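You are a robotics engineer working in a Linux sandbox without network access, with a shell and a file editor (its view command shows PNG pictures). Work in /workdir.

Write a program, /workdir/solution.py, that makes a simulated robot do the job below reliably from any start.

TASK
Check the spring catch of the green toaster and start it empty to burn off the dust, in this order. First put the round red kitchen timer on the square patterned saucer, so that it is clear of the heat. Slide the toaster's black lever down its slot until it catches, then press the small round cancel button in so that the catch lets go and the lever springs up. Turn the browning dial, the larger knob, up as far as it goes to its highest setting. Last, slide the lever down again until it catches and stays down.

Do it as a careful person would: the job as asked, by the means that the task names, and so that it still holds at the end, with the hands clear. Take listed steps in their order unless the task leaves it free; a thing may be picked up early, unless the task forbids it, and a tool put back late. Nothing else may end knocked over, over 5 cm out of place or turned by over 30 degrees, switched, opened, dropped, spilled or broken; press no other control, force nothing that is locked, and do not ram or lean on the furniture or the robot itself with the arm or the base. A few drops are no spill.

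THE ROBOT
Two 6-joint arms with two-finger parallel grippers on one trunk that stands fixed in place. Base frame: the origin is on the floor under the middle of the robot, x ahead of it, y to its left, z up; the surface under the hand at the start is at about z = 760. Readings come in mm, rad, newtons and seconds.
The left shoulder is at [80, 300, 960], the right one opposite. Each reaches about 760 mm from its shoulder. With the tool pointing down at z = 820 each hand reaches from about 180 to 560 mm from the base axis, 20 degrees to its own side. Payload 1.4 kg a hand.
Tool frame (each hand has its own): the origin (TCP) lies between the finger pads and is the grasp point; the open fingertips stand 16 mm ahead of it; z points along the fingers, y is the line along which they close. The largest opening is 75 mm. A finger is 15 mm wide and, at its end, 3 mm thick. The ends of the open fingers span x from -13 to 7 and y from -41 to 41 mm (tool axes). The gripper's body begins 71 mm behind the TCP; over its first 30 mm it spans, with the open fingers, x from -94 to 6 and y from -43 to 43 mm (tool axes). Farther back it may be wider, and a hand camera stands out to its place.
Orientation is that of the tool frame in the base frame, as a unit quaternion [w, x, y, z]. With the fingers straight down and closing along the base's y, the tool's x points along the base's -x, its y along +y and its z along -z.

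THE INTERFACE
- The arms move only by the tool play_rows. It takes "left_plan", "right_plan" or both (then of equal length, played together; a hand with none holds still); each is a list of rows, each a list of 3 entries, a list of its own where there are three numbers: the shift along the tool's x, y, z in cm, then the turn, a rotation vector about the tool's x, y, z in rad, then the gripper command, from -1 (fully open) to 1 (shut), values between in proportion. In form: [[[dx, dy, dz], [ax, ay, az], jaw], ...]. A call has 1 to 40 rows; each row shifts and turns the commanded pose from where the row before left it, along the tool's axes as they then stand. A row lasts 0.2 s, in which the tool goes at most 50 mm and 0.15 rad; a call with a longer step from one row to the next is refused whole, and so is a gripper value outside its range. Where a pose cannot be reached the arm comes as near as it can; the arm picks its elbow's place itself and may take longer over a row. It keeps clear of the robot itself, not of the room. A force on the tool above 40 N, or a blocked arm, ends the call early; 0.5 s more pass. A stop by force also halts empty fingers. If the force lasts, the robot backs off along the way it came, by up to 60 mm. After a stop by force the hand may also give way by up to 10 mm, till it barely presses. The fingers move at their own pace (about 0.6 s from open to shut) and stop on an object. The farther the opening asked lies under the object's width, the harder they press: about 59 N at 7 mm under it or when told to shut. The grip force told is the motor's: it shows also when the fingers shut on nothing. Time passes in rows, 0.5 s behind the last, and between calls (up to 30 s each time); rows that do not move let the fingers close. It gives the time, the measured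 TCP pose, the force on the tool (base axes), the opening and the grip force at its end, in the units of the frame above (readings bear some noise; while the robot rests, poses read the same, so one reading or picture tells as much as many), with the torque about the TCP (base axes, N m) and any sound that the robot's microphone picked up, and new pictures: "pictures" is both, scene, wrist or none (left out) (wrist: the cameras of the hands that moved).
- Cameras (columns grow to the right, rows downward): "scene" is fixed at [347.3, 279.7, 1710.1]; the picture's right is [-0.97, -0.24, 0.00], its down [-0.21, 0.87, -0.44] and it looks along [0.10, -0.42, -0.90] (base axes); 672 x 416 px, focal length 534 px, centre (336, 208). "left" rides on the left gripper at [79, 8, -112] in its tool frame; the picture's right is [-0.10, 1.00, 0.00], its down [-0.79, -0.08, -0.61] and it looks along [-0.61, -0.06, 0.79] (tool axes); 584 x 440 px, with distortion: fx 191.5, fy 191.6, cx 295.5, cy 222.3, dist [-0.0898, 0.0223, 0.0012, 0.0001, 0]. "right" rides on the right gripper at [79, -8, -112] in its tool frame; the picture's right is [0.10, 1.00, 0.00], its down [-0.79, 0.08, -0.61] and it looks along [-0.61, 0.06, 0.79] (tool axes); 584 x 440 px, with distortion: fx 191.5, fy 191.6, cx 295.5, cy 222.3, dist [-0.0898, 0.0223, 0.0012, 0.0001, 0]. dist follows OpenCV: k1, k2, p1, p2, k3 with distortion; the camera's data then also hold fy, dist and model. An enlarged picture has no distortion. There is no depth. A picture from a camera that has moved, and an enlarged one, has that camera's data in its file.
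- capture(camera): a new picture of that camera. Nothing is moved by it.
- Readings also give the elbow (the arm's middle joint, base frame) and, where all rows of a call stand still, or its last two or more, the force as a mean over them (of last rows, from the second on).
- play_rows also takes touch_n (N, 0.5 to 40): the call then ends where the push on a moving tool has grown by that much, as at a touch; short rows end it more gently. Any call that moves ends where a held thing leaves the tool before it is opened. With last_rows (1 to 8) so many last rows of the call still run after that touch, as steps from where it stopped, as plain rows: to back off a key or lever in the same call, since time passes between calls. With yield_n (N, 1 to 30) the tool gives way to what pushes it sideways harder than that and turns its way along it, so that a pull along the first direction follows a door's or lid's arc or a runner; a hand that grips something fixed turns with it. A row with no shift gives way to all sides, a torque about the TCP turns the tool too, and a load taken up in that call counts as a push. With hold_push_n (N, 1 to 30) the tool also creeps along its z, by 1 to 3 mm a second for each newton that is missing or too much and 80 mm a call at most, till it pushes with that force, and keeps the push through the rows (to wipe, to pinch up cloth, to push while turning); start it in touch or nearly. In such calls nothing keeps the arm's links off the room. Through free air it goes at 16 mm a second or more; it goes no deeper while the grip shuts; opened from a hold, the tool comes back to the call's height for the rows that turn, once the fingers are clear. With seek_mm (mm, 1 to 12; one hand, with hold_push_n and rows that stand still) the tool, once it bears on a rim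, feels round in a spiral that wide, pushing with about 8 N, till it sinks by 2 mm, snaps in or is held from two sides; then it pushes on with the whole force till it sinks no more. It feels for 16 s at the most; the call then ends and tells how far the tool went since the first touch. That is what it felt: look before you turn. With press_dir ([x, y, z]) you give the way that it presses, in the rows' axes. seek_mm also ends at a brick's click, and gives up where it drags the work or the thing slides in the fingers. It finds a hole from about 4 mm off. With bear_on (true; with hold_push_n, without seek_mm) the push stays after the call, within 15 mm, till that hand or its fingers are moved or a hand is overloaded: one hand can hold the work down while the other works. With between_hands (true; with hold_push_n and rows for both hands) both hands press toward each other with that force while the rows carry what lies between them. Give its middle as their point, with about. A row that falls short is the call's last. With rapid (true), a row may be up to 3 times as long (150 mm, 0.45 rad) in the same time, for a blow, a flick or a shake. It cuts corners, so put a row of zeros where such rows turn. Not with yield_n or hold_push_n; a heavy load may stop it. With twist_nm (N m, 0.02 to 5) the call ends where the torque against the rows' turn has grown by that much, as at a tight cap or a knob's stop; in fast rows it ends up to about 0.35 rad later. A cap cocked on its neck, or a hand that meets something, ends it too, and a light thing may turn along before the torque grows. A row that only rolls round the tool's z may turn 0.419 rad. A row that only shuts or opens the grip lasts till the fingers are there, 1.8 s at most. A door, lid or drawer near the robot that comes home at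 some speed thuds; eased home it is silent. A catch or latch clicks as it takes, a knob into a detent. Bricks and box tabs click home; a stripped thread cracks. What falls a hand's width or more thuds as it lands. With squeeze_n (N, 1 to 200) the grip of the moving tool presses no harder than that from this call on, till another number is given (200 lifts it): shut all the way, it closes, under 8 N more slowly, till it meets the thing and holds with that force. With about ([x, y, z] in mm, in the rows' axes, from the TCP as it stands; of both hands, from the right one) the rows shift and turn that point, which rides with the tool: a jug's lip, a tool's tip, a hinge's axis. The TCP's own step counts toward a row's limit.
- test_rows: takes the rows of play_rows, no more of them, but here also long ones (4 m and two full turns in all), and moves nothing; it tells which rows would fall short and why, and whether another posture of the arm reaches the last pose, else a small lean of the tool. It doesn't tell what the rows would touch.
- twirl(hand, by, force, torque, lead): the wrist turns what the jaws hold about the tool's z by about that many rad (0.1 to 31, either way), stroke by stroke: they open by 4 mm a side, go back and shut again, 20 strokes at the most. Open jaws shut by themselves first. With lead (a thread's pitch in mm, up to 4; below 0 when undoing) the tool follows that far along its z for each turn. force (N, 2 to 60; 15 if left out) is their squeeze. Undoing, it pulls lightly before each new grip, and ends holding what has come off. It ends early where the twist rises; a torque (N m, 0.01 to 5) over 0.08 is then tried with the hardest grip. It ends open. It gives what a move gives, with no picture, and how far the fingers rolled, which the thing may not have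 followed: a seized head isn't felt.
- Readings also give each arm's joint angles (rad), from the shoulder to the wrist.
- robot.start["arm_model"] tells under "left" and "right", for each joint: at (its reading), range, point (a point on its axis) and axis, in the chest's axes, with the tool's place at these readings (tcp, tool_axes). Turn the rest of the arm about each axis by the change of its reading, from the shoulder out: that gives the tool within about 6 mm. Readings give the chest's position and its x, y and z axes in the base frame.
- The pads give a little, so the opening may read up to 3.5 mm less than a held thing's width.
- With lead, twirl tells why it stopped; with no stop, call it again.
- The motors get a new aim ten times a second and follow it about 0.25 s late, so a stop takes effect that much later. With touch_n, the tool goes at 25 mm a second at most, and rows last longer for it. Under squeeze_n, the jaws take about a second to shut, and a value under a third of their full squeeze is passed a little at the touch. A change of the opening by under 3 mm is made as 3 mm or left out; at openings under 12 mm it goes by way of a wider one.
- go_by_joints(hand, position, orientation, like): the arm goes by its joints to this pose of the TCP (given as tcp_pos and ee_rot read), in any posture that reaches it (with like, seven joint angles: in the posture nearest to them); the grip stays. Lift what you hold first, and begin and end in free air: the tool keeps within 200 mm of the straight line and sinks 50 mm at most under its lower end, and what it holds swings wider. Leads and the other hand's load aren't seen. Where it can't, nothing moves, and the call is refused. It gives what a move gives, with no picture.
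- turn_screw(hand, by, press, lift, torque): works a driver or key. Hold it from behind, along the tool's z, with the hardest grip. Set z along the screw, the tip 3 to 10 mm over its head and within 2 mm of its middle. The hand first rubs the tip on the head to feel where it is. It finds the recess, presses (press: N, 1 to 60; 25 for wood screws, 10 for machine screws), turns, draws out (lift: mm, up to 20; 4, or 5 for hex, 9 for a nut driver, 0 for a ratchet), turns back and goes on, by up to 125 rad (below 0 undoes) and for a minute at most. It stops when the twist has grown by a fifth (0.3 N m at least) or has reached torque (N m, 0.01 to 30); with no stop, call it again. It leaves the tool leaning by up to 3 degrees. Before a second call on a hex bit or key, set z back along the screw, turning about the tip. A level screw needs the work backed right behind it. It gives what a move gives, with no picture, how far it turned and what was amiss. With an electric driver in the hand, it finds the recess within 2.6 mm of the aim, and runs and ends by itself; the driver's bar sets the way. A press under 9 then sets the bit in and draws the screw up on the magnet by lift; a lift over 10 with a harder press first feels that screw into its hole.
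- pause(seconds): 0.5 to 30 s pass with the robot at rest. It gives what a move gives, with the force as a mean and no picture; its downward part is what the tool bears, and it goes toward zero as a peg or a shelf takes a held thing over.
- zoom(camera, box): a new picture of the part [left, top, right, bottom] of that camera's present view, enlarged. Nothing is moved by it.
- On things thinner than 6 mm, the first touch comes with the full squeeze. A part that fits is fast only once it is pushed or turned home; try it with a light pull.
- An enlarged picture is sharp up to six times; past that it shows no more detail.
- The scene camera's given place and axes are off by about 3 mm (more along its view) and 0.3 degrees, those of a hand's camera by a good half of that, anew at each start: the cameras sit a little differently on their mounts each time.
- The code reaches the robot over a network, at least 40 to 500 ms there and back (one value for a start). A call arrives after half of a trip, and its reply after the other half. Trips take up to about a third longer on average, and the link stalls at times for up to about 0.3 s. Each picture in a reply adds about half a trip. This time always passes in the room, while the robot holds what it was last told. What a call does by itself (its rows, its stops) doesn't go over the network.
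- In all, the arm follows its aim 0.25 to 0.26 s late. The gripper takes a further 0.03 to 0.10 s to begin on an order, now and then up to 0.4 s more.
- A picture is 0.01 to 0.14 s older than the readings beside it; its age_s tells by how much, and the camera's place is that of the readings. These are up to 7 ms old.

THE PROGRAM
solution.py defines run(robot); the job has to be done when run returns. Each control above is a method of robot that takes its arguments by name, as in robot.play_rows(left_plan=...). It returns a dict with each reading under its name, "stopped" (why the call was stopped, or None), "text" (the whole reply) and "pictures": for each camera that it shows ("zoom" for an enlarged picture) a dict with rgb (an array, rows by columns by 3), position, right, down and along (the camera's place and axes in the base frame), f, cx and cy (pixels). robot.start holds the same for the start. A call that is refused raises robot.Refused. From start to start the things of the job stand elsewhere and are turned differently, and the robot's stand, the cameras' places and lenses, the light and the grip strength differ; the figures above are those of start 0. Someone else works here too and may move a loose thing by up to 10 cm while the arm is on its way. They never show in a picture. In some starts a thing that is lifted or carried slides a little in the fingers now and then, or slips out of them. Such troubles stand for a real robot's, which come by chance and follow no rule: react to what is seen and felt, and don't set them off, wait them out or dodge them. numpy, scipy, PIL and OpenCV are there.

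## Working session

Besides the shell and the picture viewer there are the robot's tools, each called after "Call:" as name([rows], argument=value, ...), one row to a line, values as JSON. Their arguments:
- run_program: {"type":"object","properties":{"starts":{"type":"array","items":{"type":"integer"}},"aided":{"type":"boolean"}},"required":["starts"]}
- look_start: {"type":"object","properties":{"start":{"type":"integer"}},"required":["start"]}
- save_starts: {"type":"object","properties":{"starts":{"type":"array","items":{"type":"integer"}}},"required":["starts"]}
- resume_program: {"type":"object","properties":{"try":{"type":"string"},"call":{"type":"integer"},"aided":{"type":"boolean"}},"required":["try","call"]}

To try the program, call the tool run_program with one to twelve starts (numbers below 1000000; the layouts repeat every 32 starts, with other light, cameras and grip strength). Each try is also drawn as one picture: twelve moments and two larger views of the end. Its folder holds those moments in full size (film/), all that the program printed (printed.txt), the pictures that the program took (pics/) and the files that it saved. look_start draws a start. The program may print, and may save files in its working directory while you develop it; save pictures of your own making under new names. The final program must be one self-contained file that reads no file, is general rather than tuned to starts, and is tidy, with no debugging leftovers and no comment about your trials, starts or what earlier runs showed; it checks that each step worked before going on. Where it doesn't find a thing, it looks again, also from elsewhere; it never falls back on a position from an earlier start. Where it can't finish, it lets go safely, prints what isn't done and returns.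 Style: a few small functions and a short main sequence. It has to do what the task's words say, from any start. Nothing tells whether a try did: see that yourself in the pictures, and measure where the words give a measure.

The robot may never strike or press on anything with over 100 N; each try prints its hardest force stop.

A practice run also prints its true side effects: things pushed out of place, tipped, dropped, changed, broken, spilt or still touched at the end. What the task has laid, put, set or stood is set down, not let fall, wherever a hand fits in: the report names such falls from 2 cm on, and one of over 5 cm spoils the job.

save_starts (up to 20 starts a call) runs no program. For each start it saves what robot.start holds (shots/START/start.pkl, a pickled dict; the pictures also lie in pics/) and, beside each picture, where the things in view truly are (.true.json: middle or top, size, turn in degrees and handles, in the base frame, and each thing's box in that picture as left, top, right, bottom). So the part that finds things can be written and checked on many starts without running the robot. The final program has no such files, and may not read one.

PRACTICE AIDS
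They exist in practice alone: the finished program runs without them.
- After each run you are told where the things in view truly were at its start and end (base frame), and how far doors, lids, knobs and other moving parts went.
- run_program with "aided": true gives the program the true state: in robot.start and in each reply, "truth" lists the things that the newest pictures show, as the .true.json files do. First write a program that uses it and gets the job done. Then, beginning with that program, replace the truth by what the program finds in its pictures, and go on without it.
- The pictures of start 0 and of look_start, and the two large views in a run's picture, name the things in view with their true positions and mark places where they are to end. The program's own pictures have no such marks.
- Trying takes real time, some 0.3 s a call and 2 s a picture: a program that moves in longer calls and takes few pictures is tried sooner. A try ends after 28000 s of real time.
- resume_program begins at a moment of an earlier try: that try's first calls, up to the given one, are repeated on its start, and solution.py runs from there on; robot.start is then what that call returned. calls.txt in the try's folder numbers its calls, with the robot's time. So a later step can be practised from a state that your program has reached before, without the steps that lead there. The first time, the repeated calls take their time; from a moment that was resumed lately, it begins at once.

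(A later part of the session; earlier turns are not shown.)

Call:
run_program(starts=[41,55,35,37,40,42,44,45,47,50,51,52], aided=true)

```text
start 41: the program ran to its end; ended at 220 s after 160 calls; force stops 0; side effects: none; picture: runs/014_start41/film.png
truly, at the start (base frame, mm): kitchen timer middle [593.0, -80.0, 967.0], turned 91.0 degrees; square patterned saucer middle [577.0, 96.0, 768.0], turned 99.0 degrees; toaster lever middle [661.0, -80.0, 886.0], slid to -0.0 (shut 0.0, open 76.0); toaster cancel button middle [555.0, -50.0, 798.0], slid to -0.0 (shut 0.0, open 2.0); toaster browning dial middle [552.0, -110.0, 798.0], turned to 100.0 degrees (shut 0.0, open 250.0); red napkin middle [470.0, 350.0, 760.0], its own corners [[580.0, 240.0, 760.0], [580.0, 460.0, 760.0], [360.0, 460.0, 760.0], [360.0, 240.0, 760.0]], 100% lying open; green napkin middle [471.0, -551.0, 762.0], its own corners [[524.0, -605.0, 760.0], [525.0, -604.0, 761.0], [524.0, -603.0, 761.0], [521.0, -605.0, 762.0]], 26% lying open; dial middle [592.0, -81.0, 997.0], turned to 0.0 degrees (shut 0.0, open 355.0); toaster middle [692.0, -80.0, 855.0], turned -90.0 degrees; pot of thyme middle [770.0, 340.0, 896.0], turned 77.0 degrees; water jug middle [708.0, -523.0, 840.0], turned -70.0 degrees; table fork middle [481.0, -700.0, 761.0], turned 0.0 degrees
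truly, at the end (base frame, mm): kitchen timer middle [581.0, 96.0, 781.0], turned 106.0 degrees; square patterned saucer middle [577.0, 96.0, 768.0], turned 99.0 degrees; toaster lever middle [661.0, -80.0, 811.0], slid to 75.4 (shut 0.0, open 76.0); toaster cancel button middle [555.0, -50.0, 798.0], slid to -0.0 (shut 0.0, open 2.0); toaster browning dial middle [551.0, -110.0, 798.0], turned to 250.0 degrees (shut 0.0, open 250.0); red napkin middle [470.0, 350.0, 760.0], its own corners [[580.0, 240.0, 760.0], [580.0, 460.0, 760.0], [360.0, 460.0, 760.0], [360.0, 240.0, 760.0]], 100% lying open; dial middle [581.0, 96.0, 812.0], turned to 0.0 degrees (shut 0.0, open 355.0); green napkin middle [471.0, -551.0, 762.0], its own corners [[524.0, -605.0, 760.0], [525.0, -604.0, 761.0], [524.0, -603.0, 761.0], [521.0, -605.0, 762.0]], 26% lying open; pot of thyme middle [770.0, 340.0, 896.0], turned 77.0 degrees; toaster middle [692.0, -80.0, 855.0], turned -90.0 degrees; water jug middle [708.0, -523.0, 840.0], turned -70.0 degrees; table fork middle [481.0, -700.0, 761.0], turned 0.0 degrees
truly, parts that move: toaster lever slides from 0 (shut) to 76 (open) mm: -0 at the start, -0 to 76 on the way, 75.4 at the end; toaster cancel button slides from 0 (shut) to 2 (open) mm: -0 at the start, -0 to 0.9 on the way, -0 at the end; toaster browning dial turns from 0 (shut) to 250 (open) degrees: 100 at the start, 100 to 250 on the way, 250 at the end; dial turns from 0 (shut) to 355 (open) degrees: 0 at the start, 0 to 0 on the way, 0 at the end

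start 55: the program ran to its end; ended at 194 s after 172 calls; force stops 1, the hardest at 40 N; side effects: none; picture: runs/014_start55/film.png
truly, at the start (base frame, mm): kitchen timer middle [593.0, -80.0, 967.0], turned 91.0 degrees; square patterned saucer middle [470.0, 100.0, 768.0], turned 5.0 degrees; toaster lever middle [661.0, -80.0, 886.0], slid to -0.0 (shut 0.0, open 76.0); toaster cancel button middle [555.0, -50.0, 798.0], slid to -0.0 (shut 0.0, open 2.0); toaster browning dial middle [552.0, -110.0, 798.0], turned to 100.0 degrees (shut 0.0, open 250.0); red napkin middle [470.0, 350.0, 760.0], its own corners [[580.0, 240.0, 760.0], [580.0, 460.0, 760.0], [360.0, 460.0, 760.0], [360.0, 240.0, 760.0]], 100% lying open; green napkin middle [471.0, -551.0, 762.0], its own corners [[524.0, -605.0, 760.0], [525.0, -604.0, 761.0], [524.0, -603.0, 761.0], [521.0, -605.0, 762.0]], 26% lying open; dial middle [592.0, -81.0, 997.0], turned to 0.0 degrees (shut 0.0, open 355.0); toaster middle [692.0, -80.0, 855.0], turned -90.0 degrees; water jug middle [708.0, -523.0, 840.0], turned -70.0 degrees; pot of thyme middle [770.0, 340.0, 896.0], turned 77.0 degrees; table fork middle [481.0, -700.0, 761.0], turned 0.0 degrees
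truly, at the end (base frame, mm): kitchen timer middle [474.0, 99.0, 781.0], turned 100.0 degrees; square patterned saucer middle [470.0, 100.0, 768.0], turned 5.0 degrees; toaster lever middle [661.0, -79.0, 811.0], slid to 75.4 (shut 0.0, open 76.0); toaster cancel button middle [555.0, -49.0, 798.0], slid to -0.0 (shut 0.0, open 2.0); toaster browning dial middle [551.0, -109.0, 798.0], turned to 250.0 degrees (shut 0.0, open 250.0); red napkin middle [470.0, 350.0, 760.0], its own corners [[580.0, 240.0, 760.0], [580.0, 460.0, 760.0], [360.0, 460.0, 760.0], [360.0, 240.0, 760.0]], 100% lying open; dial middle [474.0, 99.0, 812.0], turned to 0.0 degrees (shut 0.0, open 355.0); green napkin middle [471.0, -551.0, 762.0], its own corners [[524.0, -605.0, 760.0], [525.0, -604.0, 761.0], [524.0, -603.0, 761.0], [521.0, -605.0, 762.0]], 26% lying open; toaster middle [692.0, -80.0, 855.0], turned -90.0 degrees; water jug middle [708.0, -523.0, 840.0], turned -70.0 degrees; pot of thyme middle [770.0, 340.0, 896.0], turned 77.0 degrees; table fork middle [481.0, -700.0, 761.0], turned 0.0 degrees
truly, parts that move: toaster lever slides from 0 (shut) to 76 (open) mm: -0 at the start, -0 to 76 on the way, 75.4 at the end; toaster cancel button slides from 0 (shut) to 2 (open) mm: -0 at the start, -0 to 1 on the way, -0 at the end; toaster browning dial turns from 0 (shut) to 250 (open) degrees: 100 at the start, 99.9 to 250 on the way, 250 at the end; dial turns from 0 (shut) to 355 (open) degrees: 0 at the start, 0 to 0 on the way, 0 at the end

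start 35: the program ran to its end; ended at 181 s after 159 calls; force stops 0; side effects: none; picture: runs/014_start35/film.png
truly, at the start (base frame, mm): kitchen timer middle [593.0, -80.0, 967.0], turned 91.0 degrees; square patterned saucer middle [620.0, 141.0, 768.0], turned -8.0 degrees; toaster lever middle [661.0, -80.0, 886.0], slid to -0.0 (shut 0.0, open 76.0); toaster cancel button middle [555.0, -50.0, 798.0], slid to -0.0 (shut 0.0, open 2.0); toaster browning dial middle [552.0, -110.0, 798.0], turned to 100.0 degrees (shut 0.0, open 250.0); red napkin middle [470.0, 350.0, 760.0], its own corners [[580.0, 240.0, 760.0], [580.0, 460.0, 760.0], [360.0, 460.0, 760.0], [360.0, 240.0, 760.0]], 100% lying open; green napkin middle [471.0, -551.0, 762.0], its own corners [[524.0, -605.0, 760.0], [525.0, -604.0, 761.0], [524.0, -603.0, 761.0], [521.0, -605.0, 762.0]], 26% lying open; dial middle [592.0, -81.0, 997.0], turned to 0.0 degrees (shut 0.0, open 355.0); toaster middle [692.0, -80.0, 855.0], turned -90.0 degrees; water jug middle [708.0, -523.0, 840.0], turned -70.0 degrees; pot of thyme middle [770.0, 340.0, 896.0], turned 77.0 degrees; table fork middle [481.0, -700.0, 761.0], turned 0.0 degrees
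truly, at the end (base frame, mm): kitchen timer middle [626.0, 140.0, 781.0], turned 112.0 degrees; square patterned saucer middle [620.0, 141.0, 768.0], turned -8.0 degrees; toaster lever middle [661.0, -79.0, 811.0], slid to 75.4 (shut 0.0, open 76.0); toaster cancel button middle [555.0, -49.0, 798.0], slid to -0.0 (shut 0.0, open 2.0); toaster browning dial middle [551.0, -109.0, 798.0], turned to 250.0 degrees (shut 0.0, open 250.0); red napkin middle [470.0, 350.0, 760.0], its own corners [[580.0, 240.0, 760.0], [580.0, 460.0, 760.0], [360.0, 460.0, 760.0], [360.0, 240.0, 760.0]], 100% lying open; dial middle [626.0, 140.0, 812.0], turned to 0.0 degrees (shut 0.0, open 355.0); green napkin middle [471.0, -551.0, 762.0], its own corners [[524.0, -605.0, 760.0], [525.0, -604.0, 761.0], [524.0, -603.0, 761.0], [521.0, -605.0, 762.0]], 26% lying open; toaster middle [692.0, -80.0, 855.0], turned -90.0 degrees; pot of thyme middle [770.0, 340.0, 896.0], turned 77.0 degrees; water jug middle [708.0, -523.0, 840.0], turned -70.0 degrees; table fork middle [481.0, -700.0, 761.0], turned 0.0 degrees
truly, parts that move: toaster lever slides from 0 (shut) to 76 (open) mm: -0 at the start, -0 to 75.7 on the way, 75.4 at the end; toaster cancel button slides from 0 (shut) to 2 (open) mm: -0 at the start, -0 to 0.9 on the way, -0 at the end; toaster browning dial turns from 0 (shut) to 250 (open) degrees: 100 at the start, 100 to 250 on the way, 250 at the end; dial turns from 0 (shut) to 355 (open) degrees: 0 at the start, 0 to 0 on the way, 0 at the end

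start 37: the program ran to its end; ended at 175 s after 165 calls; force stops 0; side effects: none; picture: runs/014_start37/film.png
truly, at the start (base frame, mm): kitchen timer middle [593.0, -130.0, 967.0], turned 91.0 degrees; square patterned saucer middle [494.0, 62.0, 768.0], turned 19.0 degrees; toaster lever middle [661.0, -130.0, 886.0], slid to -0.0 (shut 0.0, open 76.0); toaster cancel button middle [555.0, -100.0, 798.0], slid to -0.0 (shut 0.0, open 2.0); toaster browning dial middle [552.0, -160.0, 798.0], turned to 100.0 degrees (shut 0.0, open 250.0); red napkin middle [470.0, 300.0, 760.0], its own corners [[580.0, 190.0, 760.0], [580.0, 410.0, 760.0], [360.0, 410.0, 760.0], [360.0, 190.0, 760.0]], 100% lying open; dial middle [592.0, -131.0, 997.0], turned to 0.0 degrees (shut 0.0, open 355.0); green napkin middle [471.0, -601.0, 762.0], its own corners [[524.0, -655.0, 760.0], [525.0, -654.0, 761.0], [524.0, -653.0, 761.0], [521.0, -655.0, 762.0]], 26% lying open; toaster middle [692.0, -130.0, 855.0], turned -90.0 degrees; pot of thyme middle [770.0, 290.0, 896.0], turned 77.0 degrees; water jug middle [708.0, -573.0, 840.0], turned -70.0 degrees
truly, at the end (base frame, mm): kitchen timer middle [497.0, 59.0, 781.0], turned 100.0 degrees; square patterned saucer middle [494.0, 62.0, 768.0], turned 19.0 degrees; toaster lever middle [661.0, -130.0, 811.0], slid to 75.4 (shut 0.0, open 76.0); toaster cancel button middle [555.0, -100.0, 798.0], slid to -0.0 (shut 0.0, open 2.0); toaster browning dial middle [551.0, -160.0, 798.0], turned to 250.0 degrees (shut 0.0, open 250.0); red napkin middle [470.0, 300.0, 760.0], its own corners [[580.0, 190.0, 760.0], [580.0, 410.0, 760.0], [360.0, 410.0, 760.0], [360.0, 190.0, 760.0]], 100% lying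 open; dial middle [497.0, 59.0, 812.0], turned to 0.0 degrees (shut 0.0, open 355.0); green napkin middle [471.0, -601.0, 762.0], its own corners [[524.0, -655.0, 760.0], [525.0, -654.0, 761.0], [524.0, -653.0, 761.0], [521.0, -655.0, 762.0]], 26% lying open; toaster middle [692.0, -130.0, 855.0], turned -90.0 degrees; pot of thyme middle [770.0, 290.0, 896.0], turned 77.0 degrees; water jug middle [708.0, -573.0, 840.0], turned -70.0 degrees
truly, parts that move: toaster lever slides from 0 (shut) to 76 (open) mm: -0 at the start, -0 to 75.8 on the way, 75.4 at the end; toaster cancel button slides from 0 (shut) to 2 (open) mm: -0 at the start, -0 to 1.3 on the way, -0 at the end; toaster browning dial turns from 0 (shut) to 250 (open) degrees: 100 at the start, 100 to 250 on the way, 250 at the end; dial turns from 0 (shut) to 355 (open) degrees: 0 at the start, 0 to 0 on the way, 0 at the end

start 40: the program ran to its end; ended at 195 s after 167 calls; force stops 0; side effects: none; picture: runs/014_start40/film.png
truly, at the start (base frame, mm): kitchen timer middle [643.0, -130.0, 967.0], turned 91.0 degrees; square patterned saucer middle [602.0, 110.0, 768.0], turned -165.0 degrees; toaster lever middle [711.0, -130.0, 886.0], slid to -0.0 (shut 0.0, open 76.0); toaster cancel button middle [605.0, -100.0, 798.0], slid to -0.0 (shut 0.0, open 2.0); toaster browning dial middle [602.0, -160.0, 798.0], turned to 100.0 degrees (shut 0.0, open 250.0); red napkin middle [520.0, 300.0, 760.0], its own corners [[630.0, 190.0, 760.0], [630.0, 410.0, 760.0], [410.0, 410.0, 760.0], [410.0, 190.0, 760.0]], 100% lying open; dial middle [642.0, -131.0, 997.0], turned to 0.0 degrees (shut 0.0, open 355.0); green napkin middle [521.0, -601.0, 762.0], its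 own corners [[574.0, -655.0, 760.0], [575.0, -654.0, 761.0], [574.0, -653.0, 761.0], [571.0, -655.0, 762.0]], 26% lying open; toaster middle [742.0, -130.0, 855.0], turned -90.0 degrees; pot of thyme middle [820.0, 290.0, 896.0], turned 77.0 degrees; water jug middle [758.0, -573.0, 840.0], turned -70.0 degrees
truly, at the end (base frame, mm): kitchen timer middle [605.0, 109.0, 781.0], turned 107.0 degrees; square patterned saucer middle [602.0, 110.0, 768.0], turned -165.0 degrees; toaster lever middle [711.0, -130.0, 811.0], slid to 75.4 (shut 0.0, open 76.0); toaster cancel button middle [605.0, -100.0, 798.0], slid to -0.0 (shut 0.0, open 2.0); toaster browning dial middle [601.0, -160.0, 798.0], turned to 250.0 degrees (shut 0.0, open 250.0); red napkin middle [520.0, 300.0, 760.0], its own corners [[630.0, 190.0, 760.0], [630.0, 410.0, 760.0], [410.0, 410.0, 760.0], [410.0, 190.0, 760.0]], 100% lying open; dial middle [605.0, 109.0, 812.0], turned to 0.0 degrees (shut 0.0, open 355.0); green napkin middle [521.0, -601.0, 762.0], its own corners [[574.0, -655.0, 760.0], [575.0, -654.0, 761.0], [574.0, -653.0, 761.0], [571.0, -655.0, 762.0]], 26% lying open; toaster middle [742.0, -130.0, 855.0], turned -90.0 degrees; pot of thyme middle [820.0, 290.0, 896.0], turned 77.0 degrees
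truly, parts that move: toaster lever slides from 0 (shut) to 76 (open) mm: -0 at the start, -0 to 76 on the way, 75.4 at the end; toaster cancel button slides from 0 (shut) to 2 (open) mm: -0 at the start, -0 to 1.1 on the way, -0 at the end; toaster browning dial turns from 0 (shut) to 250 (open) degrees: 100 at the start, 100 to 250 on the way, 250 at the end; dial turns from 0 (shut) to 355 (open) degrees: 0 at the start, 0 to 0 on the way, 0 at the end

start 42: the program ran to its end; ended at 205 s after 165 calls; force stops 0; side effects: none; picture: runs/014_start42/film.png
truly, at the start (base frame, mm): kitchen timer middle [593.0, -80.0, 967.0], turned 91.0 degrees; square patterned saucer middle [657.0, 152.0, 768.0], turned -171.0 degrees; toaster lever middle [661.0, -80.0, 886.0], slid to -0.0 (shut 0.0, open 76.0); toaster cancel button middle [555.0, -50.0, 798.0], slid to -0.0 (shut 0.0, open 2.0); toaster browning dial middle [552.0, -110.0, 798.0], turned to 100.0 degrees (shut 0.0, open 250.0); red napkin middle [470.0, 350.0, 760.0], its own corners [[580.0, 240.0, 760.0], [580.0, 460.0, 760.0], [360.0, 460.0, 760.0], [360.0, 240.0, 760.0]], 100% lying open; green napkin middle [471.0, -551.0, 762.0], its own corners [[524.0, -605.0, 760.0], [525.0, -604.0, 761.0], [524.0, -603.0, 761.0], [521.0, -605.0, 762.0]], 26% lying open; dial middle [592.0, -81.0, 997.0], turned to 0.0 degrees (shut 0.0, open 355.0); toaster middle [692.0, -80.0, 855.0], turned -90.0 degrees; water jug middle [708.0, -523.0, 840.0], turned -70.0 degrees; pot of thyme middle [770.0, 340.0, 896.0], turned 77.0 degrees; table fork middle [481.0, -700.0, 761.0], turned 0.0 degrees
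truly, at the end (base frame, mm): kitchen timer middle [662.0, 151.0, 781.0], turned 113.0 degrees; square patterned saucer middle [657.0, 152.0, 768.0], turned -171.0 degrees; toaster lever middle [661.0, -79.0, 811.0], slid to 75.4 (shut 0.0, open 76.0); toaster cancel button middle [555.0, -49.0, 798.0], slid to -0.0 (shut 0.0, open 2.0); toaster browning dial middle [551.0, -109.0, 798.0], turned to 250.0 degrees (shut 0.0, open 250.0); red napkin middle [470.0, 350.0, 760.0], its own corners [[580.0, 240.0, 760.0], [580.0, 460.0, 760.0], [360.0, 460.0, 760.0], [360.0, 240.0, 760.0]], 100% lying open; green napkin middle [471.0, -551.0, 762.0], its own corners [[524.0, -605.0, 760.0], [525.0, -604.0, 761.0], [524.0, -603.0, 761.0], [521.0, -605.0, 762.0]], 26% lying open; dial middle [662.0, 151.0, 812.0], turned to 0.0 degrees (shut 0.0, open 355.0); pot of thyme middle [770.0, 340.0, 896.0], turned 77.0 degrees; water jug middle [708.0, -523.0, 840.0], turned -70.0 degrees; toaster middle [692.0, -80.0, 855.0], turned -90.0 degrees; table fork middle [481.0, -700.0, 761.0], turned 0.0 degrees
truly, parts that move: toaster lever slides from 0 (shut) to 76 (open) mm: -0 at the start, -0 to 76 on the way, 75.4 at the end; toaster cancel button slides from 0 (shut) to 2 (open) mm: -0 at the start, -0 to 0.9 on the way, -0 at the end; toaster browning dial turns from 0 (shut) to 250 (open) degrees: 100 at the start, 99.9 to 250 on the way, 250 at the end; dial turns from 0 (shut) to 355 (open) degrees: 0 at the start, 0 to 0 on the way, 0 at the end

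start 44: the program ran to its end; ended at 195 s after 168 calls; force stops 0; side effects: none; picture: runs/014_start44/film.png
truly, at the start (base frame, mm): kitchen timer middle [593.0, -80.0, 967.0], turned 91.0 degrees; square patterned saucer middle [679.0, 150.0, 768.0], turned 73.0 degrees; toaster lever middle [661.0, -80.0, 886.0], slid to -0.0 (shut 0.0, open 76.0); toaster cancel button middle [555.0, -50.0, 798.0], slid to -0.0 (shut 0.0, open 2.0); toaster browning dial middle [552.0, -110.0, 798.0], turned to 100.0 degrees (shut 0.0, open 250.0); red napkin middle [470.0, 350.0, 760.0], its own corners [[580.0, 240.0, 760.0], [580.0, 460.0, 760.0], [360.0, 460.0, 760.0], [360.0, 240.0, 760.0]], 100% lying open; green napkin middle [471.0, -551.0, 762.0], its own corners [[524.0, -605.0, 760.0], [525.0, -604.0, 761.0], [524.0, -603.0, 761.0], [521.0, -605.0, 762.0]], 26% lying open; dial middle [592.0, -81.0, 997.0], turned to 0.0 degrees (shut 0.0, open 355.0); toaster middle [692.0, -80.0, 855.0], turned -90.0 degrees; water jug middle [708.0, -523.0, 840.0], turned -70.0 degrees; pot of thyme middle [770.0, 340.0, 896.0], turned 77.0 degrees; table fork middle [481.0, -700.0, 761.0], turned 0.0 degrees
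truly, at the end (base frame, mm): kitchen timer middle [686.0, 151.0, 781.0], turned 116.0 degrees; square patterned saucer middle [679.0, 150.0, 768.0], turned 73.0 degrees; toaster lever middle [661.0, -79.0, 811.0], slid to 75.4 (shut 0.0, open 76.0); toaster cancel button middle [555.0, -49.0, 798.0], slid to -0.0 (shut 0.0, open 2.0); toaster browning dial middle [551.0, -109.0, 798.0], turned to 250.0 degrees (shut 0.0, open 250.0); red napkin middle [470.0, 350.0, 760.0], its own corners [[580.0, 240.0, 760.0], [580.0, 460.0, 760.0], [360.0, 460.0, 760.0], [360.0, 240.0, 760.0]], 100% lying open; green napkin middle [471.0, -551.0, 762.0], its own corners [[524.0, -605.0, 760.0], [525.0, -604.0, 761.0], [524.0, -603.0, 761.0], [521.0, -605.0, 762.0]], 26% lying open; dial middle [686.0, 151.0, 812.0], turned to 0.0 degrees (shut 0.0, open 355.0); pot of thyme middle [770.0, 340.0, 896.0], turned 77.0 degrees; water jug middle [708.0, -523.0, 840.0], turned -70.0 degrees; toaster middle [692.0, -80.0, 855.0], turned -90.0 degrees; table fork middle [481.0, -700.0, 761.0], turned 0.0 degrees
truly, parts that move: toaster lever slides from 0 (shut) to 76 (open) mm: -0 at the start, -0 to 76 on the way, 75.4 at the end; toaster cancel button slides from 0 (shut) to 2 (open) mm: -0 at the start, -0 to 0.5 on the way, -0 at the end; toaster browning dial turns from 0 (shut) to 250 (open) degrees: 100 at the start, 100 to 250 on the way, 250 at the end; dial turns from 0 (shut) to 355 (open) degrees: 0 at the start, 0 to 0 on the way, 0 at the end

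start 45: the program ran to its end; ended at 194 s after 157 calls; force stops 0; side effects: none; picture: runs/014_start45/film.png
truly, at the start (base frame, mm): kitchen timer middle [593.0, -130.0, 967.0], turned 91.0 degrees; square patterned saucer middle [571.0, 41.0, 768.0], turned 85.0 degrees; toaster lever middle [661.0, -130.0, 886.0], slid to -0.0 (shut 0.0, open 76.0); toaster cancel button middle [555.0, -100.0, 798.0], slid to -0.0 (shut 0.0, open 2.0); toaster browning dial middle [552.0, -160.0, 798.0], turned to 100.0 degrees (shut 0.0, open 250.0); red napkin middle [470.0, 300.0, 760.0], its own corners [[580.0, 190.0, 760.0], [580.0, 410.0, 760.0], [360.0, 410.0, 760.0], [360.0, 190.0, 760.0]], 100% lying open; dial middle [592.0, -131.0, 997.0], turned to 0.0 degrees (shut 0.0, open 355.0); green napkin middle [471.0, -601.0, 762.0], its own corners [[524.0, -655.0, 760.0], [525.0, -654.0, 761.0], [524.0, -653.0, 761.0], [521.0, -655.0, 762.0]], 26% lying open; toaster middle [692.0, -130.0, 855.0], turned -90.0 degrees; pot of thyme middle [770.0, 290.0, 896.0], turned 77.0 degrees; water jug middle [708.0, -573.0, 840.0], turned -70.0 degrees
truly, at the end (base frame, mm): kitchen timer middle [567.0, 43.0, 781.0], turned 106.0 degrees; square patterned saucer middle [571.0, 41.0, 768.0], turned 85.0 degrees; toaster lever middle [661.0, -130.0, 811.0], slid to 75.4 (shut 0.0, open 76.0); toaster cancel button middle [555.0, -99.0, 798.0], slid to -0.0 (shut 0.0, open 2.0); toaster browning dial middle [551.0, -159.0, 798.0], turned to 250.0 degrees (shut 0.0, open 250.0); red napkin middle [470.0, 300.0, 760.0], its own corners [[580.0, 190.0, 760.0], [580.0, 410.0, 760.0], [360.0, 410.0, 760.0], [360.0, 190.0, 760.0]], 100% lying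 open; dial middle [567.0, 43.0, 812.0], turned to 0.0 degrees (shut 0.0, open 355.0); green napkin middle [471.0, -601.0, 762.0], its own corners [[524.0, -655.0, 760.0], [525.0, -654.0, 761.0], [524.0, -653.0, 761.0], [521.0, -655.0, 762.0]], 26% lying open; toaster middle [692.0, -130.0, 855.0], turned -90.0 degrees; pot of thyme middle [770.0, 290.0, 896.0], turned 77.0 degrees; water jug middle [708.0, -573.0, 840.0], turned -70.0 degrees
truly, parts that move: toaster lever slides from 0 (shut) to 76 (open) mm: -0 at the start, -0 to 75.9 on the way, 75.4 at the end; toaster cancel button slides from 0 (shut) to 2 (open) mm: -0 at the start, -0 to 1.2 on the way, -0 at the end; toaster browning dial turns from 0 (shut) to 250 (open) degrees: 100 at the start, 100 to 250 on the way, 250 at the end; dial turns from 0 (shut) to 355 (open) degrees: 0 at the start, 0 to 0 on the way, 0 at the end

start 47: the program ran to its end; ended at 158 s after 140 calls; force stops 0; side effects: none; picture: runs/014_start47/film.png
truly, at the start (base frame, mm): kitchen timer middle [593.0, -130.0, 967.0], turned 91.0 degrees; square patterned saucer middle [609.0, 85.0, 768.0], turned 86.0 degrees; toaster lever middle [661.0, -130.0, 886.0], slid to -0.0 (shut 0.0, open 76.0); toaster cancel button middle [555.0, -100.0, 798.0], slid to -0.0 (shut 0.0, open 2.0); toaster browning dial middle [552.0, -160.0, 798.0], turned to 100.0 degrees (shut 0.0, open 250.0); red napkin middle [470.0, 300.0, 760.0], its own corners [[580.0, 190.0, 760.0], [580.0, 410.0, 760.0], [360.0, 410.0, 760.0], [360.0, 190.0, 760.0]], 100% lying open; dial middle [592.0, -131.0, 997.0], turned to 0.0 degrees (shut 0.0, open 355.0); green napkin middle [471.0, -601.0, 762.0], its own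 corners [[524.0, -655.0, 760.0], [525.0, -654.0, 761.0], [524.0, -653.0, 761.0], [521.0, -655.0, 762.0]], 26% lying open; toaster middle [692.0, -130.0, 855.0], turned -90.0 degrees; pot of thyme middle [770.0, 290.0, 896.0], turned 77.0 degrees; water jug middle [708.0, -573.0, 840.0], turned -70.0 degrees
truly, at the end (base frame, mm): kitchen timer middle [614.0, 82.0, 781.0], turned 108.0 degrees; square patterned saucer middle [609.0, 85.0, 768.0], turned 86.0 degrees; toaster lever middle [661.0, -130.0, 811.0], slid to 75.4 (shut 0.0, open 76.0); toaster cancel button middle [555.0, -100.0, 798.0], slid to -0.0 (shut 0.0, open 2.0); toaster browning dial middle [551.0, -160.0, 798.0], turned to 250.0 degrees (shut 0.0, open 250.0); red napkin middle [470.0, 300.0, 760.0], its own corners [[580.0, 190.0, 760.0], [580.0, 410.0, 760.0], [360.0, 410.0, 760.0], [360.0, 190.0, 760.0]], 100% lying open; dial middle [614.0, 82.0, 812.0], turned to 0.1 degrees (shut 0.0, open 355.0); green napkin middle [471.0, -601.0, 762.0], its own corners [[524.0, -655.0, 760.0], [525.0, -654.0, 761.0], [524.0, -653.0, 761.0], [521.0, -655.0, 762.0]], 26% lying open; toaster middle [692.0, -130.0, 855.0], turned -90.0 degrees; pot of thyme middle [770.0, 290.0, 896.0], turned 77.0 degrees; water jug middle [708.0, -573.0, 840.0], turned -70.0 degrees
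truly, parts that move: toaster lever slides from 0 (shut) to 76 (open) mm: -0 at the start, -0 to 75.8 on the way, 75.4 at the end; toaster cancel button slides from 0 (shut) to 2 (open) mm: -0 at the start, -0 to 0.8 on the way, -0 at the end; toaster browning dial turns from 0 (shut) to 250 (open) degrees: 100 at the start, 100 to 250 on the way, 250 at the end; dial turns from 0 (shut) to 355 (open) degrees: 0 at the start, 0 to 0.1 on the way, 0.1 at the end

start 50: the program ran to its end; ended at 191 s after 170 calls; force stops 0; side effects: none; picture: runs/014_start50/film.png
truly, at the start (base frame, mm): kitchen timer middle [643.0, -80.0, 967.0], turned 91.0 degrees; square patterned saucer middle [607.0, 118.0, 768.0], turned 74.0 degrees; toaster lever middle [711.0, -80.0, 886.0], slid to -0.0 (shut 0.0, open 76.0); toaster cancel button middle [605.0, -50.0, 798.0], slid to -0.0 (shut 0.0, open 2.0); toaster browning dial middle [602.0, -110.0, 798.0], turned to 100.0 degrees (shut 0.0, open 250.0); red napkin middle [520.0, 350.0, 760.0], its own corners [[630.0, 240.0, 760.0], [630.0, 460.0, 760.0], [410.0, 460.0, 760.0], [410.0, 240.0, 760.0]], 100% lying open; green napkin middle [521.0, -551.0, 762.0], its own corners [[574.0, -605.0, 760.0], [575.0, -604.0, 761.0], [574.0, -603.0, 761.0], [571.0, -605.0, 762.0]], 26% lying open; dial middle [642.0, -81.0, 997.0], turned to 0.0 degrees (shut 0.0, open 355.0); toaster middle [742.0, -80.0, 855.0], turned -90.0 degrees; water jug middle [758.0, -523.0, 840.0], turned -70.0 degrees; pot of thyme middle [820.0, 340.0, 896.0], turned 77.0 degrees; table fork middle [531.0, -700.0, 761.0], turned 0.0 degrees
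truly, at the end (base frame, mm): kitchen timer middle [611.0, 117.0, 781.0], turned 105.0 degrees; square patterned saucer middle [607.0, 118.0, 768.0], turned 74.0 degrees; toaster lever middle [711.0, -80.0, 811.0], slid to 75.4 (shut 0.0, open 76.0); toaster cancel button middle [605.0, -49.0, 798.0], slid to -0.0 (shut 0.0, open 2.0); toaster browning dial middle [601.0, -109.0, 798.0], turned to 250.0 degrees (shut 0.0, open 250.0); red napkin middle [520.0, 350.0, 760.0], its own corners [[630.0, 240.0, 760.0], [630.0, 460.0, 760.0], [410.0, 460.0, 760.0], [410.0, 240.0, 760.0]], 100% lying open; dial middle [611.0, 117.0, 812.0], turned to 0.0 degrees (shut 0.0, open 355.0); green napkin middle [521.0, -551.0, 762.0], its own corners [[574.0, -605.0, 760.0], [575.0, -604.0, 761.0], [574.0, -603.0, 761.0], [571.0, -605.0, 762.0]], 26% lying open; toaster middle [742.0, -80.0, 855.0], turned -90.0 degrees; water jug middle [758.0, -523.0, 840.0], turned -70.0 degrees; pot of thyme middle [820.0, 340.0, 896.0], turned 77.0 degrees; table fork middle [531.0, -700.0, 761.0], turned 0.0 degrees
truly, parts that move: toaster lever slides from 0 (shut) to 76 (open) mm: -0 at the start, -0 to 76 on the way, 75.4 at the end; toaster cancel button slides from 0 (shut) to 2 (open) mm: -0 at the start, -0 to 0.8 on the way, -0 at the end; toaster browning dial turns from 0 (shut) to 250 (open) degrees: 100 at the start, 100 to 250 on the way, 250 at the end; dial turns from 0 (shut) to 355 (open) degrees: 0 at the start, 0 to 0 on the way, 0 at the end

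start 51: the program ran to its end; ended at 185 s after 160 calls; force stops 1, the hardest at 40 N; side effects: none; picture: runs/014_start51/film.png
truly, at the start (base frame, mm): kitchen timer middle [593.0, -130.0, 967.0], turned 91.0 degrees; square patterned saucer middle [653.0, 66.0, 768.0], turned -74.0 degrees; toaster lever middle [661.0, -130.0, 886.0], slid to -0.0 (shut 0.0, open 76.0); toaster cancel button middle [555.0, -100.0, 798.0], slid to -0.0 (shut 0.0, open 2.0); toaster browning dial middle [552.0, -160.0, 798.0], turned to 100.0 degrees (shut 0.0, open 250.0); red napkin middle [470.0, 300.0, 760.0], its own corners [[580.0, 190.0, 760.0], [580.0, 410.0, 760.0], [360.0, 410.0, 760.0], [360.0, 190.0, 760.0]], 100% lying open; dial middle [592.0, -131.0, 997.0], turned to 0.0 degrees (shut 0.0, open 355.0); green napkin middle [471.0, -601.0, 762.0], its own corners [[524.0, -655.0, 760.0], [525.0, -654.0, 761.0], [524.0, -653.0, 761.0], [521.0, -655.0, 762.0]], 26% lying open; toaster middle [692.0, -130.0, 855.0], turned -90.0 degrees; pot of thyme middle [770.0, 290.0, 896.0], turned 77.0 degrees; water jug middle [708.0, -573.0, 840.0], turned -70.0 degrees
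truly, at the end (base frame, mm): kitchen timer middle [651.0, 64.0, 781.0], turned 108.0 degrees; square patterned saucer middle [653.0, 66.0, 768.0], turned -73.0 degrees; toaster lever middle [661.0, -129.0, 811.0], slid to 75.4 (shut 0.0, open 76.0); toaster cancel button middle [555.0, -98.0, 798.0], slid to -0.0 (shut 0.0, open 2.0); toaster browning dial middle [551.0, -158.0, 798.0], turned to 250.0 degrees (shut 0.0, open 250.0); red napkin middle [470.0, 300.0, 760.0], its own corners [[580.0, 190.0, 760.0], [580.0, 410.0, 760.0], [360.0, 410.0, 760.0], [360.0, 190.0, 760.0]], 100% lying open; green napkin middle [471.0, -601.0, 762.0], its own corners [[524.0, -655.0, 760.0], [525.0, -654.0, 761.0], [524.0, -653.0, 761.0], [521.0, -655.0, 762.0]], 26% lying open; toaster middle [692.0, -129.0, 855.0], turned -90.0 degrees; dial middle [651.0, 64.0, 812.0], turned to 0.2 degrees (shut 0.0, open 355.0); pot of thyme middle [770.0, 290.0, 896.0], turned 77.0 degrees; water jug middle [708.0, -573.0, 840.0], turned -70.0 degrees
truly, parts that move: toaster lever slides from 0 (shut) to 76 (open) mm: -0 at the start, -0 to 76 on the way, 75.4 at the end; toaster cancel button slides from 0 (shut) to 2 (open) mm: -0 at the start, -0 to 0.8 on the way, -0 at the end; toaster browning dial turns from 0 (shut) to 250 (open) degrees: 100 at the start, 100 to 250 on the way, 250 at the end; dial turns from 0 (shut) to 355 (open) degrees: 0 at the start, 0 to 0.2 on the way, 0.2 at the end

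start 52: the program ran to its end; ended at 185 s after 151 calls; force stops 0; side effects: none; picture: runs/014_start52/film.png
truly, at the start (base frame, mm): kitchen timer middle [593.0, -130.0, 967.0], turned 91.0 degrees; square patterned saucer middle [681.0, 118.0, 768.0], turned 84.0 degrees; toaster lever middle [661.0, -130.0, 886.0], slid to -0.0 (shut 0.0, open 76.0); toaster cancel button middle [555.0, -100.0, 798.0], slid to -0.0 (shut 0.0, open 2.0); toaster browning dial middle [552.0, -160.0, 798.0], turned to 100.0 degrees (shut 0.0, open 250.0); red napkin middle [470.0, 300.0, 760.0], its own corners [[580.0, 190.0, 760.0], [580.0, 410.0, 760.0], [360.0, 410.0, 760.0], [360.0, 190.0, 760.0]], 100% lying open; dial middle [592.0, -131.0, 997.0], turned to 0.0 degrees (shut 0.0, open 355.0); green napkin middle [471.0, -601.0, 762.0], its own corners [[524.0, -655.0, 760.0], [525.0, -654.0, 761.0], [524.0, -653.0, 761.0], [521.0, -655.0, 762.0]], 26% lying open; toaster middle [692.0, -130.0, 855.0], turned -90.0 degrees; pot of thyme middle [770.0, 290.0, 896.0], turned 77.0 degrees; water jug middle [708.0, -573.0, 840.0], turned -70.0 degrees
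truly, at the end (base frame, mm): kitchen timer middle [688.0, 121.0, 781.0], turned 118.0 degrees; square patterned saucer middle [681.0, 118.0, 768.0], turned 84.0 degrees; toaster lever middle [661.0, -130.0, 811.0], slid to 75.4 (shut 0.0, open 76.0); toaster cancel button middle [555.0, -99.0, 798.0], slid to -0.0 (shut 0.0, open 2.0); toaster browning dial middle [551.0, -159.0, 798.0], turned to 250.0 degrees (shut 0.0, open 250.0); red napkin middle [470.0, 300.0, 760.0], its own corners [[580.0, 190.0, 760.0], [580.0, 410.0, 760.0], [360.0, 410.0, 760.0], [360.0, 190.0, 760.0]], 100% lying open; green napkin middle [471.0, -601.0, 762.0], its own corners [[524.0, -655.0, 760.0], [525.0, -654.0, 761.0], [524.0, -653.0, 761.0], [521.0, -655.0, 762.0]], 26% lying open; dial middle [688.0, 121.0, 812.0], turned to 0.0 degrees (shut 0.0, open 355.0); toaster middle [692.0, -130.0, 855.0], turned -90.0 degrees; pot of thyme middle [770.0, 290.0, 896.0], turned 77.0 degrees; water jug middle [708.0, -573.0, 840.0], turned -70.0 degrees
truly, parts that move: toaster lever slides from 0 (shut) to 76 (open) mm: -0 at the start, -0 to 76 on the way, 75.4 at the end; toaster cancel button slides from 0 (shut) to 2 (open) mm: -0 at the start, -0 to 0.9 on the way, -0 at the end; toaster browning dial turns from 0 (shut) to 250 (open) degrees: 100 at the start, 100 to 250 on the way, 250 at the end; dial turns from 0 (shut) to 355 (open) degrees: 0 at the start, 0 to 0 on the way, 0 at the end
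```

```bash
cd /workdir; cat > dev/an.py <<'E'
import re,sys,glob,numpy as np
def vec(s): return np.array([float(x) for x in re.findall(r'-?\d+\.?\d*',s)])
for d in sorted(sum((glob.glob(f'runs/{p}*') for p in sys.argv[1:]),[])):
    L=open(d+'/log.txt').read().replace('np.float64','').split('\n')
    picks=[l.split()[2] for l in L if l.strip().startswith('pick')]
    held=[vec(l)[:3] for l in L if l.strip().startswith('held')]
    hv=[(round(h[0]*np.cos(np.radians(float(p)))+h[2]*np.sin(np.radians(float(p)))),round(-h[0]*np.sin(np.radians(float(p)))+h[2]*np.cos(np.radians(float(p))))) for h,p in zip(held,picks)]
    place=[l.split()[1:] for l in L if l.strip().startswith('place')]
    marks=[int(float(l.split()[1])) for l in L if l.strip().startswith('mark')]
    S=[l for l in L if l.strip().startswith('sight')]
    def mn(k): 
        v=[int(x) for l in S for x in re.findall("'%s': (\\d+)"%k,l)]; return min(v) if v else None
    lev=[max(int(re.search("'lever up': (\\d+)",l)[1]),int(re.search("'lever down': (\\d+)",l)[1])) for l in S if 'lever' in l and int(re.search("'slot': (\\d+)",l)[1])>50]
    lo=[min(int(re.search("'lever up': (\\d+)",l)[1]),int(re.search("'lever down': (\\d+)",l)[1])) for l in S if 'lever' in l]
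    F=[vec(l.split('F ')[1])[2] for l in L if 'lev=' in l and ' F ' in l and 5<float(re.search(r'lev=(-?[\d.]+)',l)[1])<70]
    lag=[np.linalg.norm(vec(l.split('lag')[1])) for l in L if ' lag ' in l]
    grips=[vec(L[i+2])[:3].round() .tolist() for i,l in enumerate(L) if re.search(r'gap 3[2-4]\.',l) and 'nose' in L[i+2] and 'lag' not in L[i+2]]
    btn=[vec(L[i+2])[:3].tolist() for i,l in enumerate(L) if 'pop' in l]
    el=min(int(x) for l in L for x in re.findall(r' e(\d+) ',l))
    tilt=max(int(x) for l in L for x in re.findall(r'tilt=(\d+)',l))
    sc={k:min([float(l.split()[1]) for l in L if l.strip().startswith(k+' ')] or [9]) for k in('timer','saucer','toaster')}
    print(d[5:],'pick',*picks,hv,'pl',*[p[0] for p in place],'tilt',tilt,'e',el,'| Fl %.0f lag %.0f'%(max(F or [0]),max(lag or [0])),'btn',btn,'mark',marks,'| min',[mn(k) for k in('scale bottom','scale top','rim','dial','button')],min(lev or [0]),max(lo or [0]),list(sc.values()),
      'left' if any('left the tool' in l for l in L) else '','oor' if any('out of reach' in l for l in L) else '','blk' if any('blocked' in l for l in L) else '')
E
python3 dev/an.py 013 014
```

```text
013_start33 pick 16 [(28, -2)] pl -19.5 tilt 15 e 45 | Fl 14 lag 59 btn [[-2.4, -0.8, -6.3]] mark [97, 138, 179, 222, 253] | min [100, 86, 98, 92, 100] 83 5 [0.9, 0.93, 0.75]   
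013_start34 pick 28 [(30, 0)] pl -18.12 tilt 7 e 37 | Fl 18 lag 74 btn [[-4.8, -0.2, -5.4]] mark [97, 136, 176, 218, 253, 253] | min [90, 100, 98, 86, 100] 85 5 [0.86, 0.96, 0.78]   
013_start36 pick 31 [(29, -1)] pl -29.96 tilt 7 e 40 | Fl 13 lag 49 btn [[-1.7, -0.6, -4.9]] mark [96, 134, 174, 215, 255, 255] | min [100, 100, 97, 87, 100] 90 6 [0.85, 0.92, 0.89]   
013_start38 pick 16 [(28, 1)] pl -23.4 tilt 15 e 44 | Fl 16 lag 69 btn [[-4.8, -0.5, -5.2]] mark [97, 136, 178, 219, 254, 254] | min [97, 85, 97, 92, 100] 88 5 [0.84, 0.83, 0.85]   
013_start39 pick 17 17 [(29, 1), (28, 1)] pl -21.14 tilt 15 e 45 | Fl 13 lag 50 btn [[-1.9, 0.5, -5.1]] mark [97, 138, 180, 222, 251] | min [100, 85, 96, 86, 100] 81 0 [0.83, 0.68, 0.98] left  
013_start41 pick 38 [(31, -1)] pl tilt 90 e 41 | Fl 0 lag 0 btn [] mark [] | min [96, 100, None, None, None] 0 0 [0.38, 0.48, 9]   
013_start46 pick 27 [(27, -2)] pl -16.17 tilt 8 e 39 | Fl 10 lag 61 btn [[-5.2, -0.1, -4.3]] mark [98, 137, 177, 216, 251, 252] | min [100, 97, 98, 91, 100] 90 6 [0.86, 0.9, 0.92]   
013_start48 pick 26 [(27, 0)] pl -11.94 tilt 7 e 40 | Fl 14 lag 77 btn [[-3.1, 0.2, -5.2]] mark [97, 135, 175, 215, 253, 253] | min [85, 100, 97, 86, 100] 85 6 [0.84, 0.89, 0.97]   
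013_start49 pick 12 [(26, 1)] pl -17.43 tilt 18 e 46 | Fl 18 lag 75 btn [[-5.7, -1.1, -5.2]] mark [98, 138, 179, 219, 251, 251] | min [94, 77, 98, 86, 100] 85 2 [0.88, 0.75, 0.81]   
013_start55 pick 37 [(28, -1)] pl tilt 90 e 45 | Fl 0 lag 0 btn [] mark [] | min [100, 100, None, None, None] 0 0 [0.31, 0.49, 9]   
014_start35 pick 38 [(30, -3)] pl 38.0 tilt 6 e 41 | Fl 18 lag 60 btn [[-4.2, -0.8, -6.9]] mark [97, 136, 177, 216, 252, 252] | min [96, 100, 99, 86, 100] 82 9 [0.8, 0.89, 0.77]   
014_start37 pick 29 [(29, 0)] pl 31.0 tilt 7 e 41 | Fl 17 lag 54 btn [[-4.2, -0.7, -6.6]] mark [96, 137, 176, 219, 254, 254] | min [97, 100, 97, 92, 100] 83 5 [0.87, 0.9, 0.53]   
014_start40 pick 13 [(30, 0)] pl 31.0 tilt 17 e 45 | Fl 10 lag 41 btn [[-6.0, -0.8, -5.8]] mark [97, 137, 177, 217, 253, 254] | min [88, 72, 96, 90, 100] 85 2 [0.88, 0.91, 0.92]   
014_start41 pick 39 [(29, -2)] pl 39.0 tilt 7 e 41 | Fl 12 lag 48 btn [[-2.8, 0.4, -6.3]] mark [96, 135, 175, 217, 254, 254] | min [97, 100, 97, 84, 100] 83 2 [0.89, 0.89, 0.97]   
014_start42 pick 35 [(27, 2)] pl 35.0 tilt 4 e 46 | Fl 12 lag 41 btn [[-3.6, -0.4, -6.5]] mark [95, 135, 177, 219, 255, 255] | min [97, 100, 97, 89, 100] 87 4 [0.88, 0.84, 0.77]   
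014_start44 pick 39 [(26, -2)] pl 39.0 tilt 7 e 40 | Fl 16 lag 57 btn [[-5.3, 1.6, -2.3]] mark [97, 137, 178, 219, 252, 252] | min [100, 100, 99, 87, 100] 87 2 [0.83, 0.91, 0.92]   
014_start45 pick 26 [(27, 0)] pl 31.0 tilt 7 e 38 | Fl 16 lag 36 btn [[-2.9, -2.0, -5.1]] mark [98, 136, 177, 217, 252, 251] | min [100, 100, 98, 92, 100] 87 2 [0.88, 0.92, 0.92]   
014_start47 pick 30 [(29, -3)] pl 31.0 tilt 6 e 41 | Fl 13 lag 32 btn [[-4.0, -1.3, -5.7]] mark [97, 137, 180, 221, 253] | min [100, 100, 98, 92, 100] 85 5 [0.88, 0.91, 0.89]   
014_start50 pick 26 [(28, -1)] pl 31.0 tilt 6 e 40 | Fl 9 lag 31 btn [[-2.9, 0.2, -6.4]] mark [98, 137, 174, 212, 253, 253] | min [100, 96, 98, 84, 100] 82 8 [0.79, 0.92, 0.78]   
014_start51 pick 28 [(30, 0)] pl 31.0 tilt 7 e 39 | Fl 12 lag 28 btn [[-3.1, -1.1, -4.1]] mark [99, 138, 178, 217, 251, 251] | min [85, 100, 98, 92, 100] 85 9 [0.9, 0.92, 0.94]   
014_start52 pick 29 [(29, -1)] pl 31.0 tilt 7 e 40 | Fl 10 lag 28 btn [[-3.0, -1.5, -6.3]] mark [98, 137, 177, 217, 252, 252] | min [97, 100, 98, 89, 100] 87 0 [0.84, 0.91, 0.98]   
014_start55 pick 38 [(25, 0)] pl 38.0 tilt 6 e 41 | Fl 11 lag 39 btn [[-1.9, -0.1, -5.9]] mark [98, 139, 180, 218, 252, 251] | min [100, 100, 97, 89, 100] 89 8 [0.78, 0.87, 0.98]   
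```

Call:
save_starts(starts=[64,65,66,67,68,69,70,71,72,73,74,75,76,77,78,79,80,81,82,83])

```text
shots/64: start.pkl, pics/000_scene.true.json, pics/000_right.true.json, pics/000_left.true.json
shots/65: start.pkl, pics/000_scene.true.json, pics/000_right.true.json, pics/000_left.true.json
shots/66: start.pkl, pics/000_scene.true.json, pics/000_right.true.json, pics/000_left.true.json
shots/67: start.pkl, pics/000_scene.true.json, pics/000_right.true.json, pics/000_left.true.json
shots/68: start.pkl, pics/000_scene.true.json, pics/000_right.true.json, pics/000_left.true.json
shots/69: start.pkl, pics/000_scene.true.json, pics/000_right.true.json, pics/000_left.true.json
shots/70: start.pkl, pics/000_scene.true.json, pics/000_right.true.json, pics/000_left.true.json
shots/71: start.pkl, pics/000_scene.true.json, pics/000_right.true.json, pics/000_left.true.json
shots/72: start.pkl, pics/000_scene.true.json, pics/000_right.true.json, pics/000_left.true.json
shots/73: start.pkl, pics/000_scene.true.json, pics/000_right.true.json, pics/000_left.true.json
shots/74: start.pkl, pics/000_scene.true.json, pics/000_right.true.json, pics/000_left.true.json
shots/75: start.pkl, pics/000_scene.true.json, pics/000_right.true.json, pics/000_left.true.json
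shots/76: start.pkl, pics/000_scene.true.json, pics/000_right.true.json, pics/000_left.true.json
shots/77: start.pkl, pics/000_scene.true.json, pics/000_right.true.json, pics/000_left.true.json
shots/78: start.pkl, pics/000_scene.true.json, pics/000_right.true.json, pics/000_left.true.json
shots/79: start.pkl, pics/000_scene.true.json, pics/000_right.true.json, pics/000_left.true.json
shots/80: start.pkl, pics/000_scene.true.json, pics/000_right.true.json, pics/000_left.true.json
shots/81: start.pkl, pics/000_scene.true.json, pics/000_right.true.json, pics/000_left.true.json
shots/82: start.pkl, pics/000_scene.true.json, pics/000_right.true.json, pics/000_left.true.json
shots/83: start.pkl, pics/000_scene.true.json, pics/000_right.true.json, pics/000_left.true.json
```

Call:
save_starts(starts=[84,85,86,87,88,89,90,91,92,93,94,95,96,97,98,99,100,101,102,103])

```text
shots/84: start.pkl, pics/000_scene.true.json, pics/000_right.true.json, pics/000_left.true.json
shots/85: start.pkl, pics/000_scene.true.json, pics/000_right.true.json, pics/000_left.true.json
shots/86: start.pkl, pics/000_scene.true.json, pics/000_right.true.json, pics/000_left.true.json
shots/87: start.pkl, pics/000_scene.true.json, pics/000_right.true.json, pics/000_left.true.json
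shots/88: start.pkl, pics/000_scene.true.json, pics/000_right.true.json, pics/000_left.true.json
shots/89: start.pkl, pics/000_scene.true.json, pics/000_right.true.json, pics/000_left.true.json
shots/90: start.pkl, pics/000_scene.true.json, pics/000_right.true.json, pics/000_left.true.json
shots/91: start.pkl, pics/000_scene.true.json, pics/000_right.true.json, pics/000_left.true.json
shots/92: start.pkl, pics/000_scene.true.json, pics/000_right.true.json, pics/000_left.true.json
shots/93: start.pkl, pics/000_scene.true.json, pics/000_right.true.json, pics/000_left.true.json
shots/94: start.pkl, pics/000_scene.true.json, pics/000_right.true.json, pics/000_left.true.json
shots/95: start.pkl, pics/000_scene.true.json, pics/000_right.true.json, pics/000_left.true.json
shots/96: start.pkl, pics/000_scene.true.json, pics/000_right.true.json, pics/000_left.true.json
shots/97: start.pkl, pics/000_scene.true.json, pics/000_right.true.json, pics/000_left.true.json
shots/98: start.pkl, pics/000_scene.true.json, pics/000_right.true.json, pics/000_left.true.json
shots/99: start.pkl, pics/000_scene.true.json, pics/000_right.true.json, pics/000_left.true.json
shots/100: start.pkl, pics/000_scene.true.json, pics/000_right.true.json, pics/000_left.true.json
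shots/101: start.pkl, pics/000_scene.true.json, pics/000_right.true.json, pics/000_left.true.json
shots/102: start.pkl, pics/000_scene.true.json, pics/000_right.true.json, pics/000_left.true.json
shots/103: start.pkl, pics/000_scene.true.json, pics/000_right.true.json, pics/000_left.true.json
```

Call:
save_starts(starts=[104,105,106,107,108,109,110,111,112,113,114,115,116,117,118,119,120,121,122,123])

```text
shots/104: start.pkl, pics/000_scene.true.json, pics/000_right.true.json, pics/000_left.true.json
shots/105: start.pkl, pics/000_scene.true.json, pics/000_right.true.json, pics/000_left.true.json
shots/106: start.pkl, pics/000_scene.true.json, pics/000_right.true.json, pics/000_left.true.json
shots/107: start.pkl, pics/000_scene.true.json, pics/000_right.true.json, pics/000_left.true.json
shots/108: start.pkl, pics/000_scene.true.json, pics/000_right.true.json, pics/000_left.true.json
shots/109: start.pkl, pics/000_scene.true.json, pics/000_right.true.json, pics/000_left.true.json
shots/110: start.pkl, pics/000_scene.true.json, pics/000_right.true.json, pics/000_left.true.json
shots/111: start.pkl, pics/000_scene.true.json, pics/000_right.true.json, pics/000_left.true.json
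shots/112: start.pkl, pics/000_scene.true.json, pics/000_right.true.json, pics/000_left.true.json
shots/113: start.pkl, pics/000_scene.true.json, pics/000_right.true.json, pics/000_left.true.json
shots/114: start.pkl, pics/000_scene.true.json, pics/000_right.true.json, pics/000_left.true.json
shots/115: start.pkl, pics/000_scene.true.json, pics/000_right.true.json, pics/000_left.true.json
shots/116: start.pkl, pics/000_scene.true.json, pics/000_right.true.json, pics/000_left.true.json
shots/117: start.pkl, pics/000_scene.true.json, pics/000_right.true.json, pics/000_left.true.json
shots/118: start.pkl, pics/000_scene.true.json, pics/000_right.true.json, pics/000_left.true.json
shots/119: start.pkl, pics/000_scene.true.json, pics/000_right.true.json, pics/000_left.true.json
shots/120: start.pkl, pics/000_scene.true.json, pics/000_right.true.json, pics/000_left.true.json
shots/121: start.pkl, pics/000_scene.true.json, pics/000_right.true.json, pics/000_left.true.json
shots/122: start.pkl, pics/000_scene.true.json, pics/000_right.true.json, pics/000_left.true.json
shots/123: start.pkl, pics/000_scene.true.json, pics/000_right.true.json, pics/000_left.true.json
```

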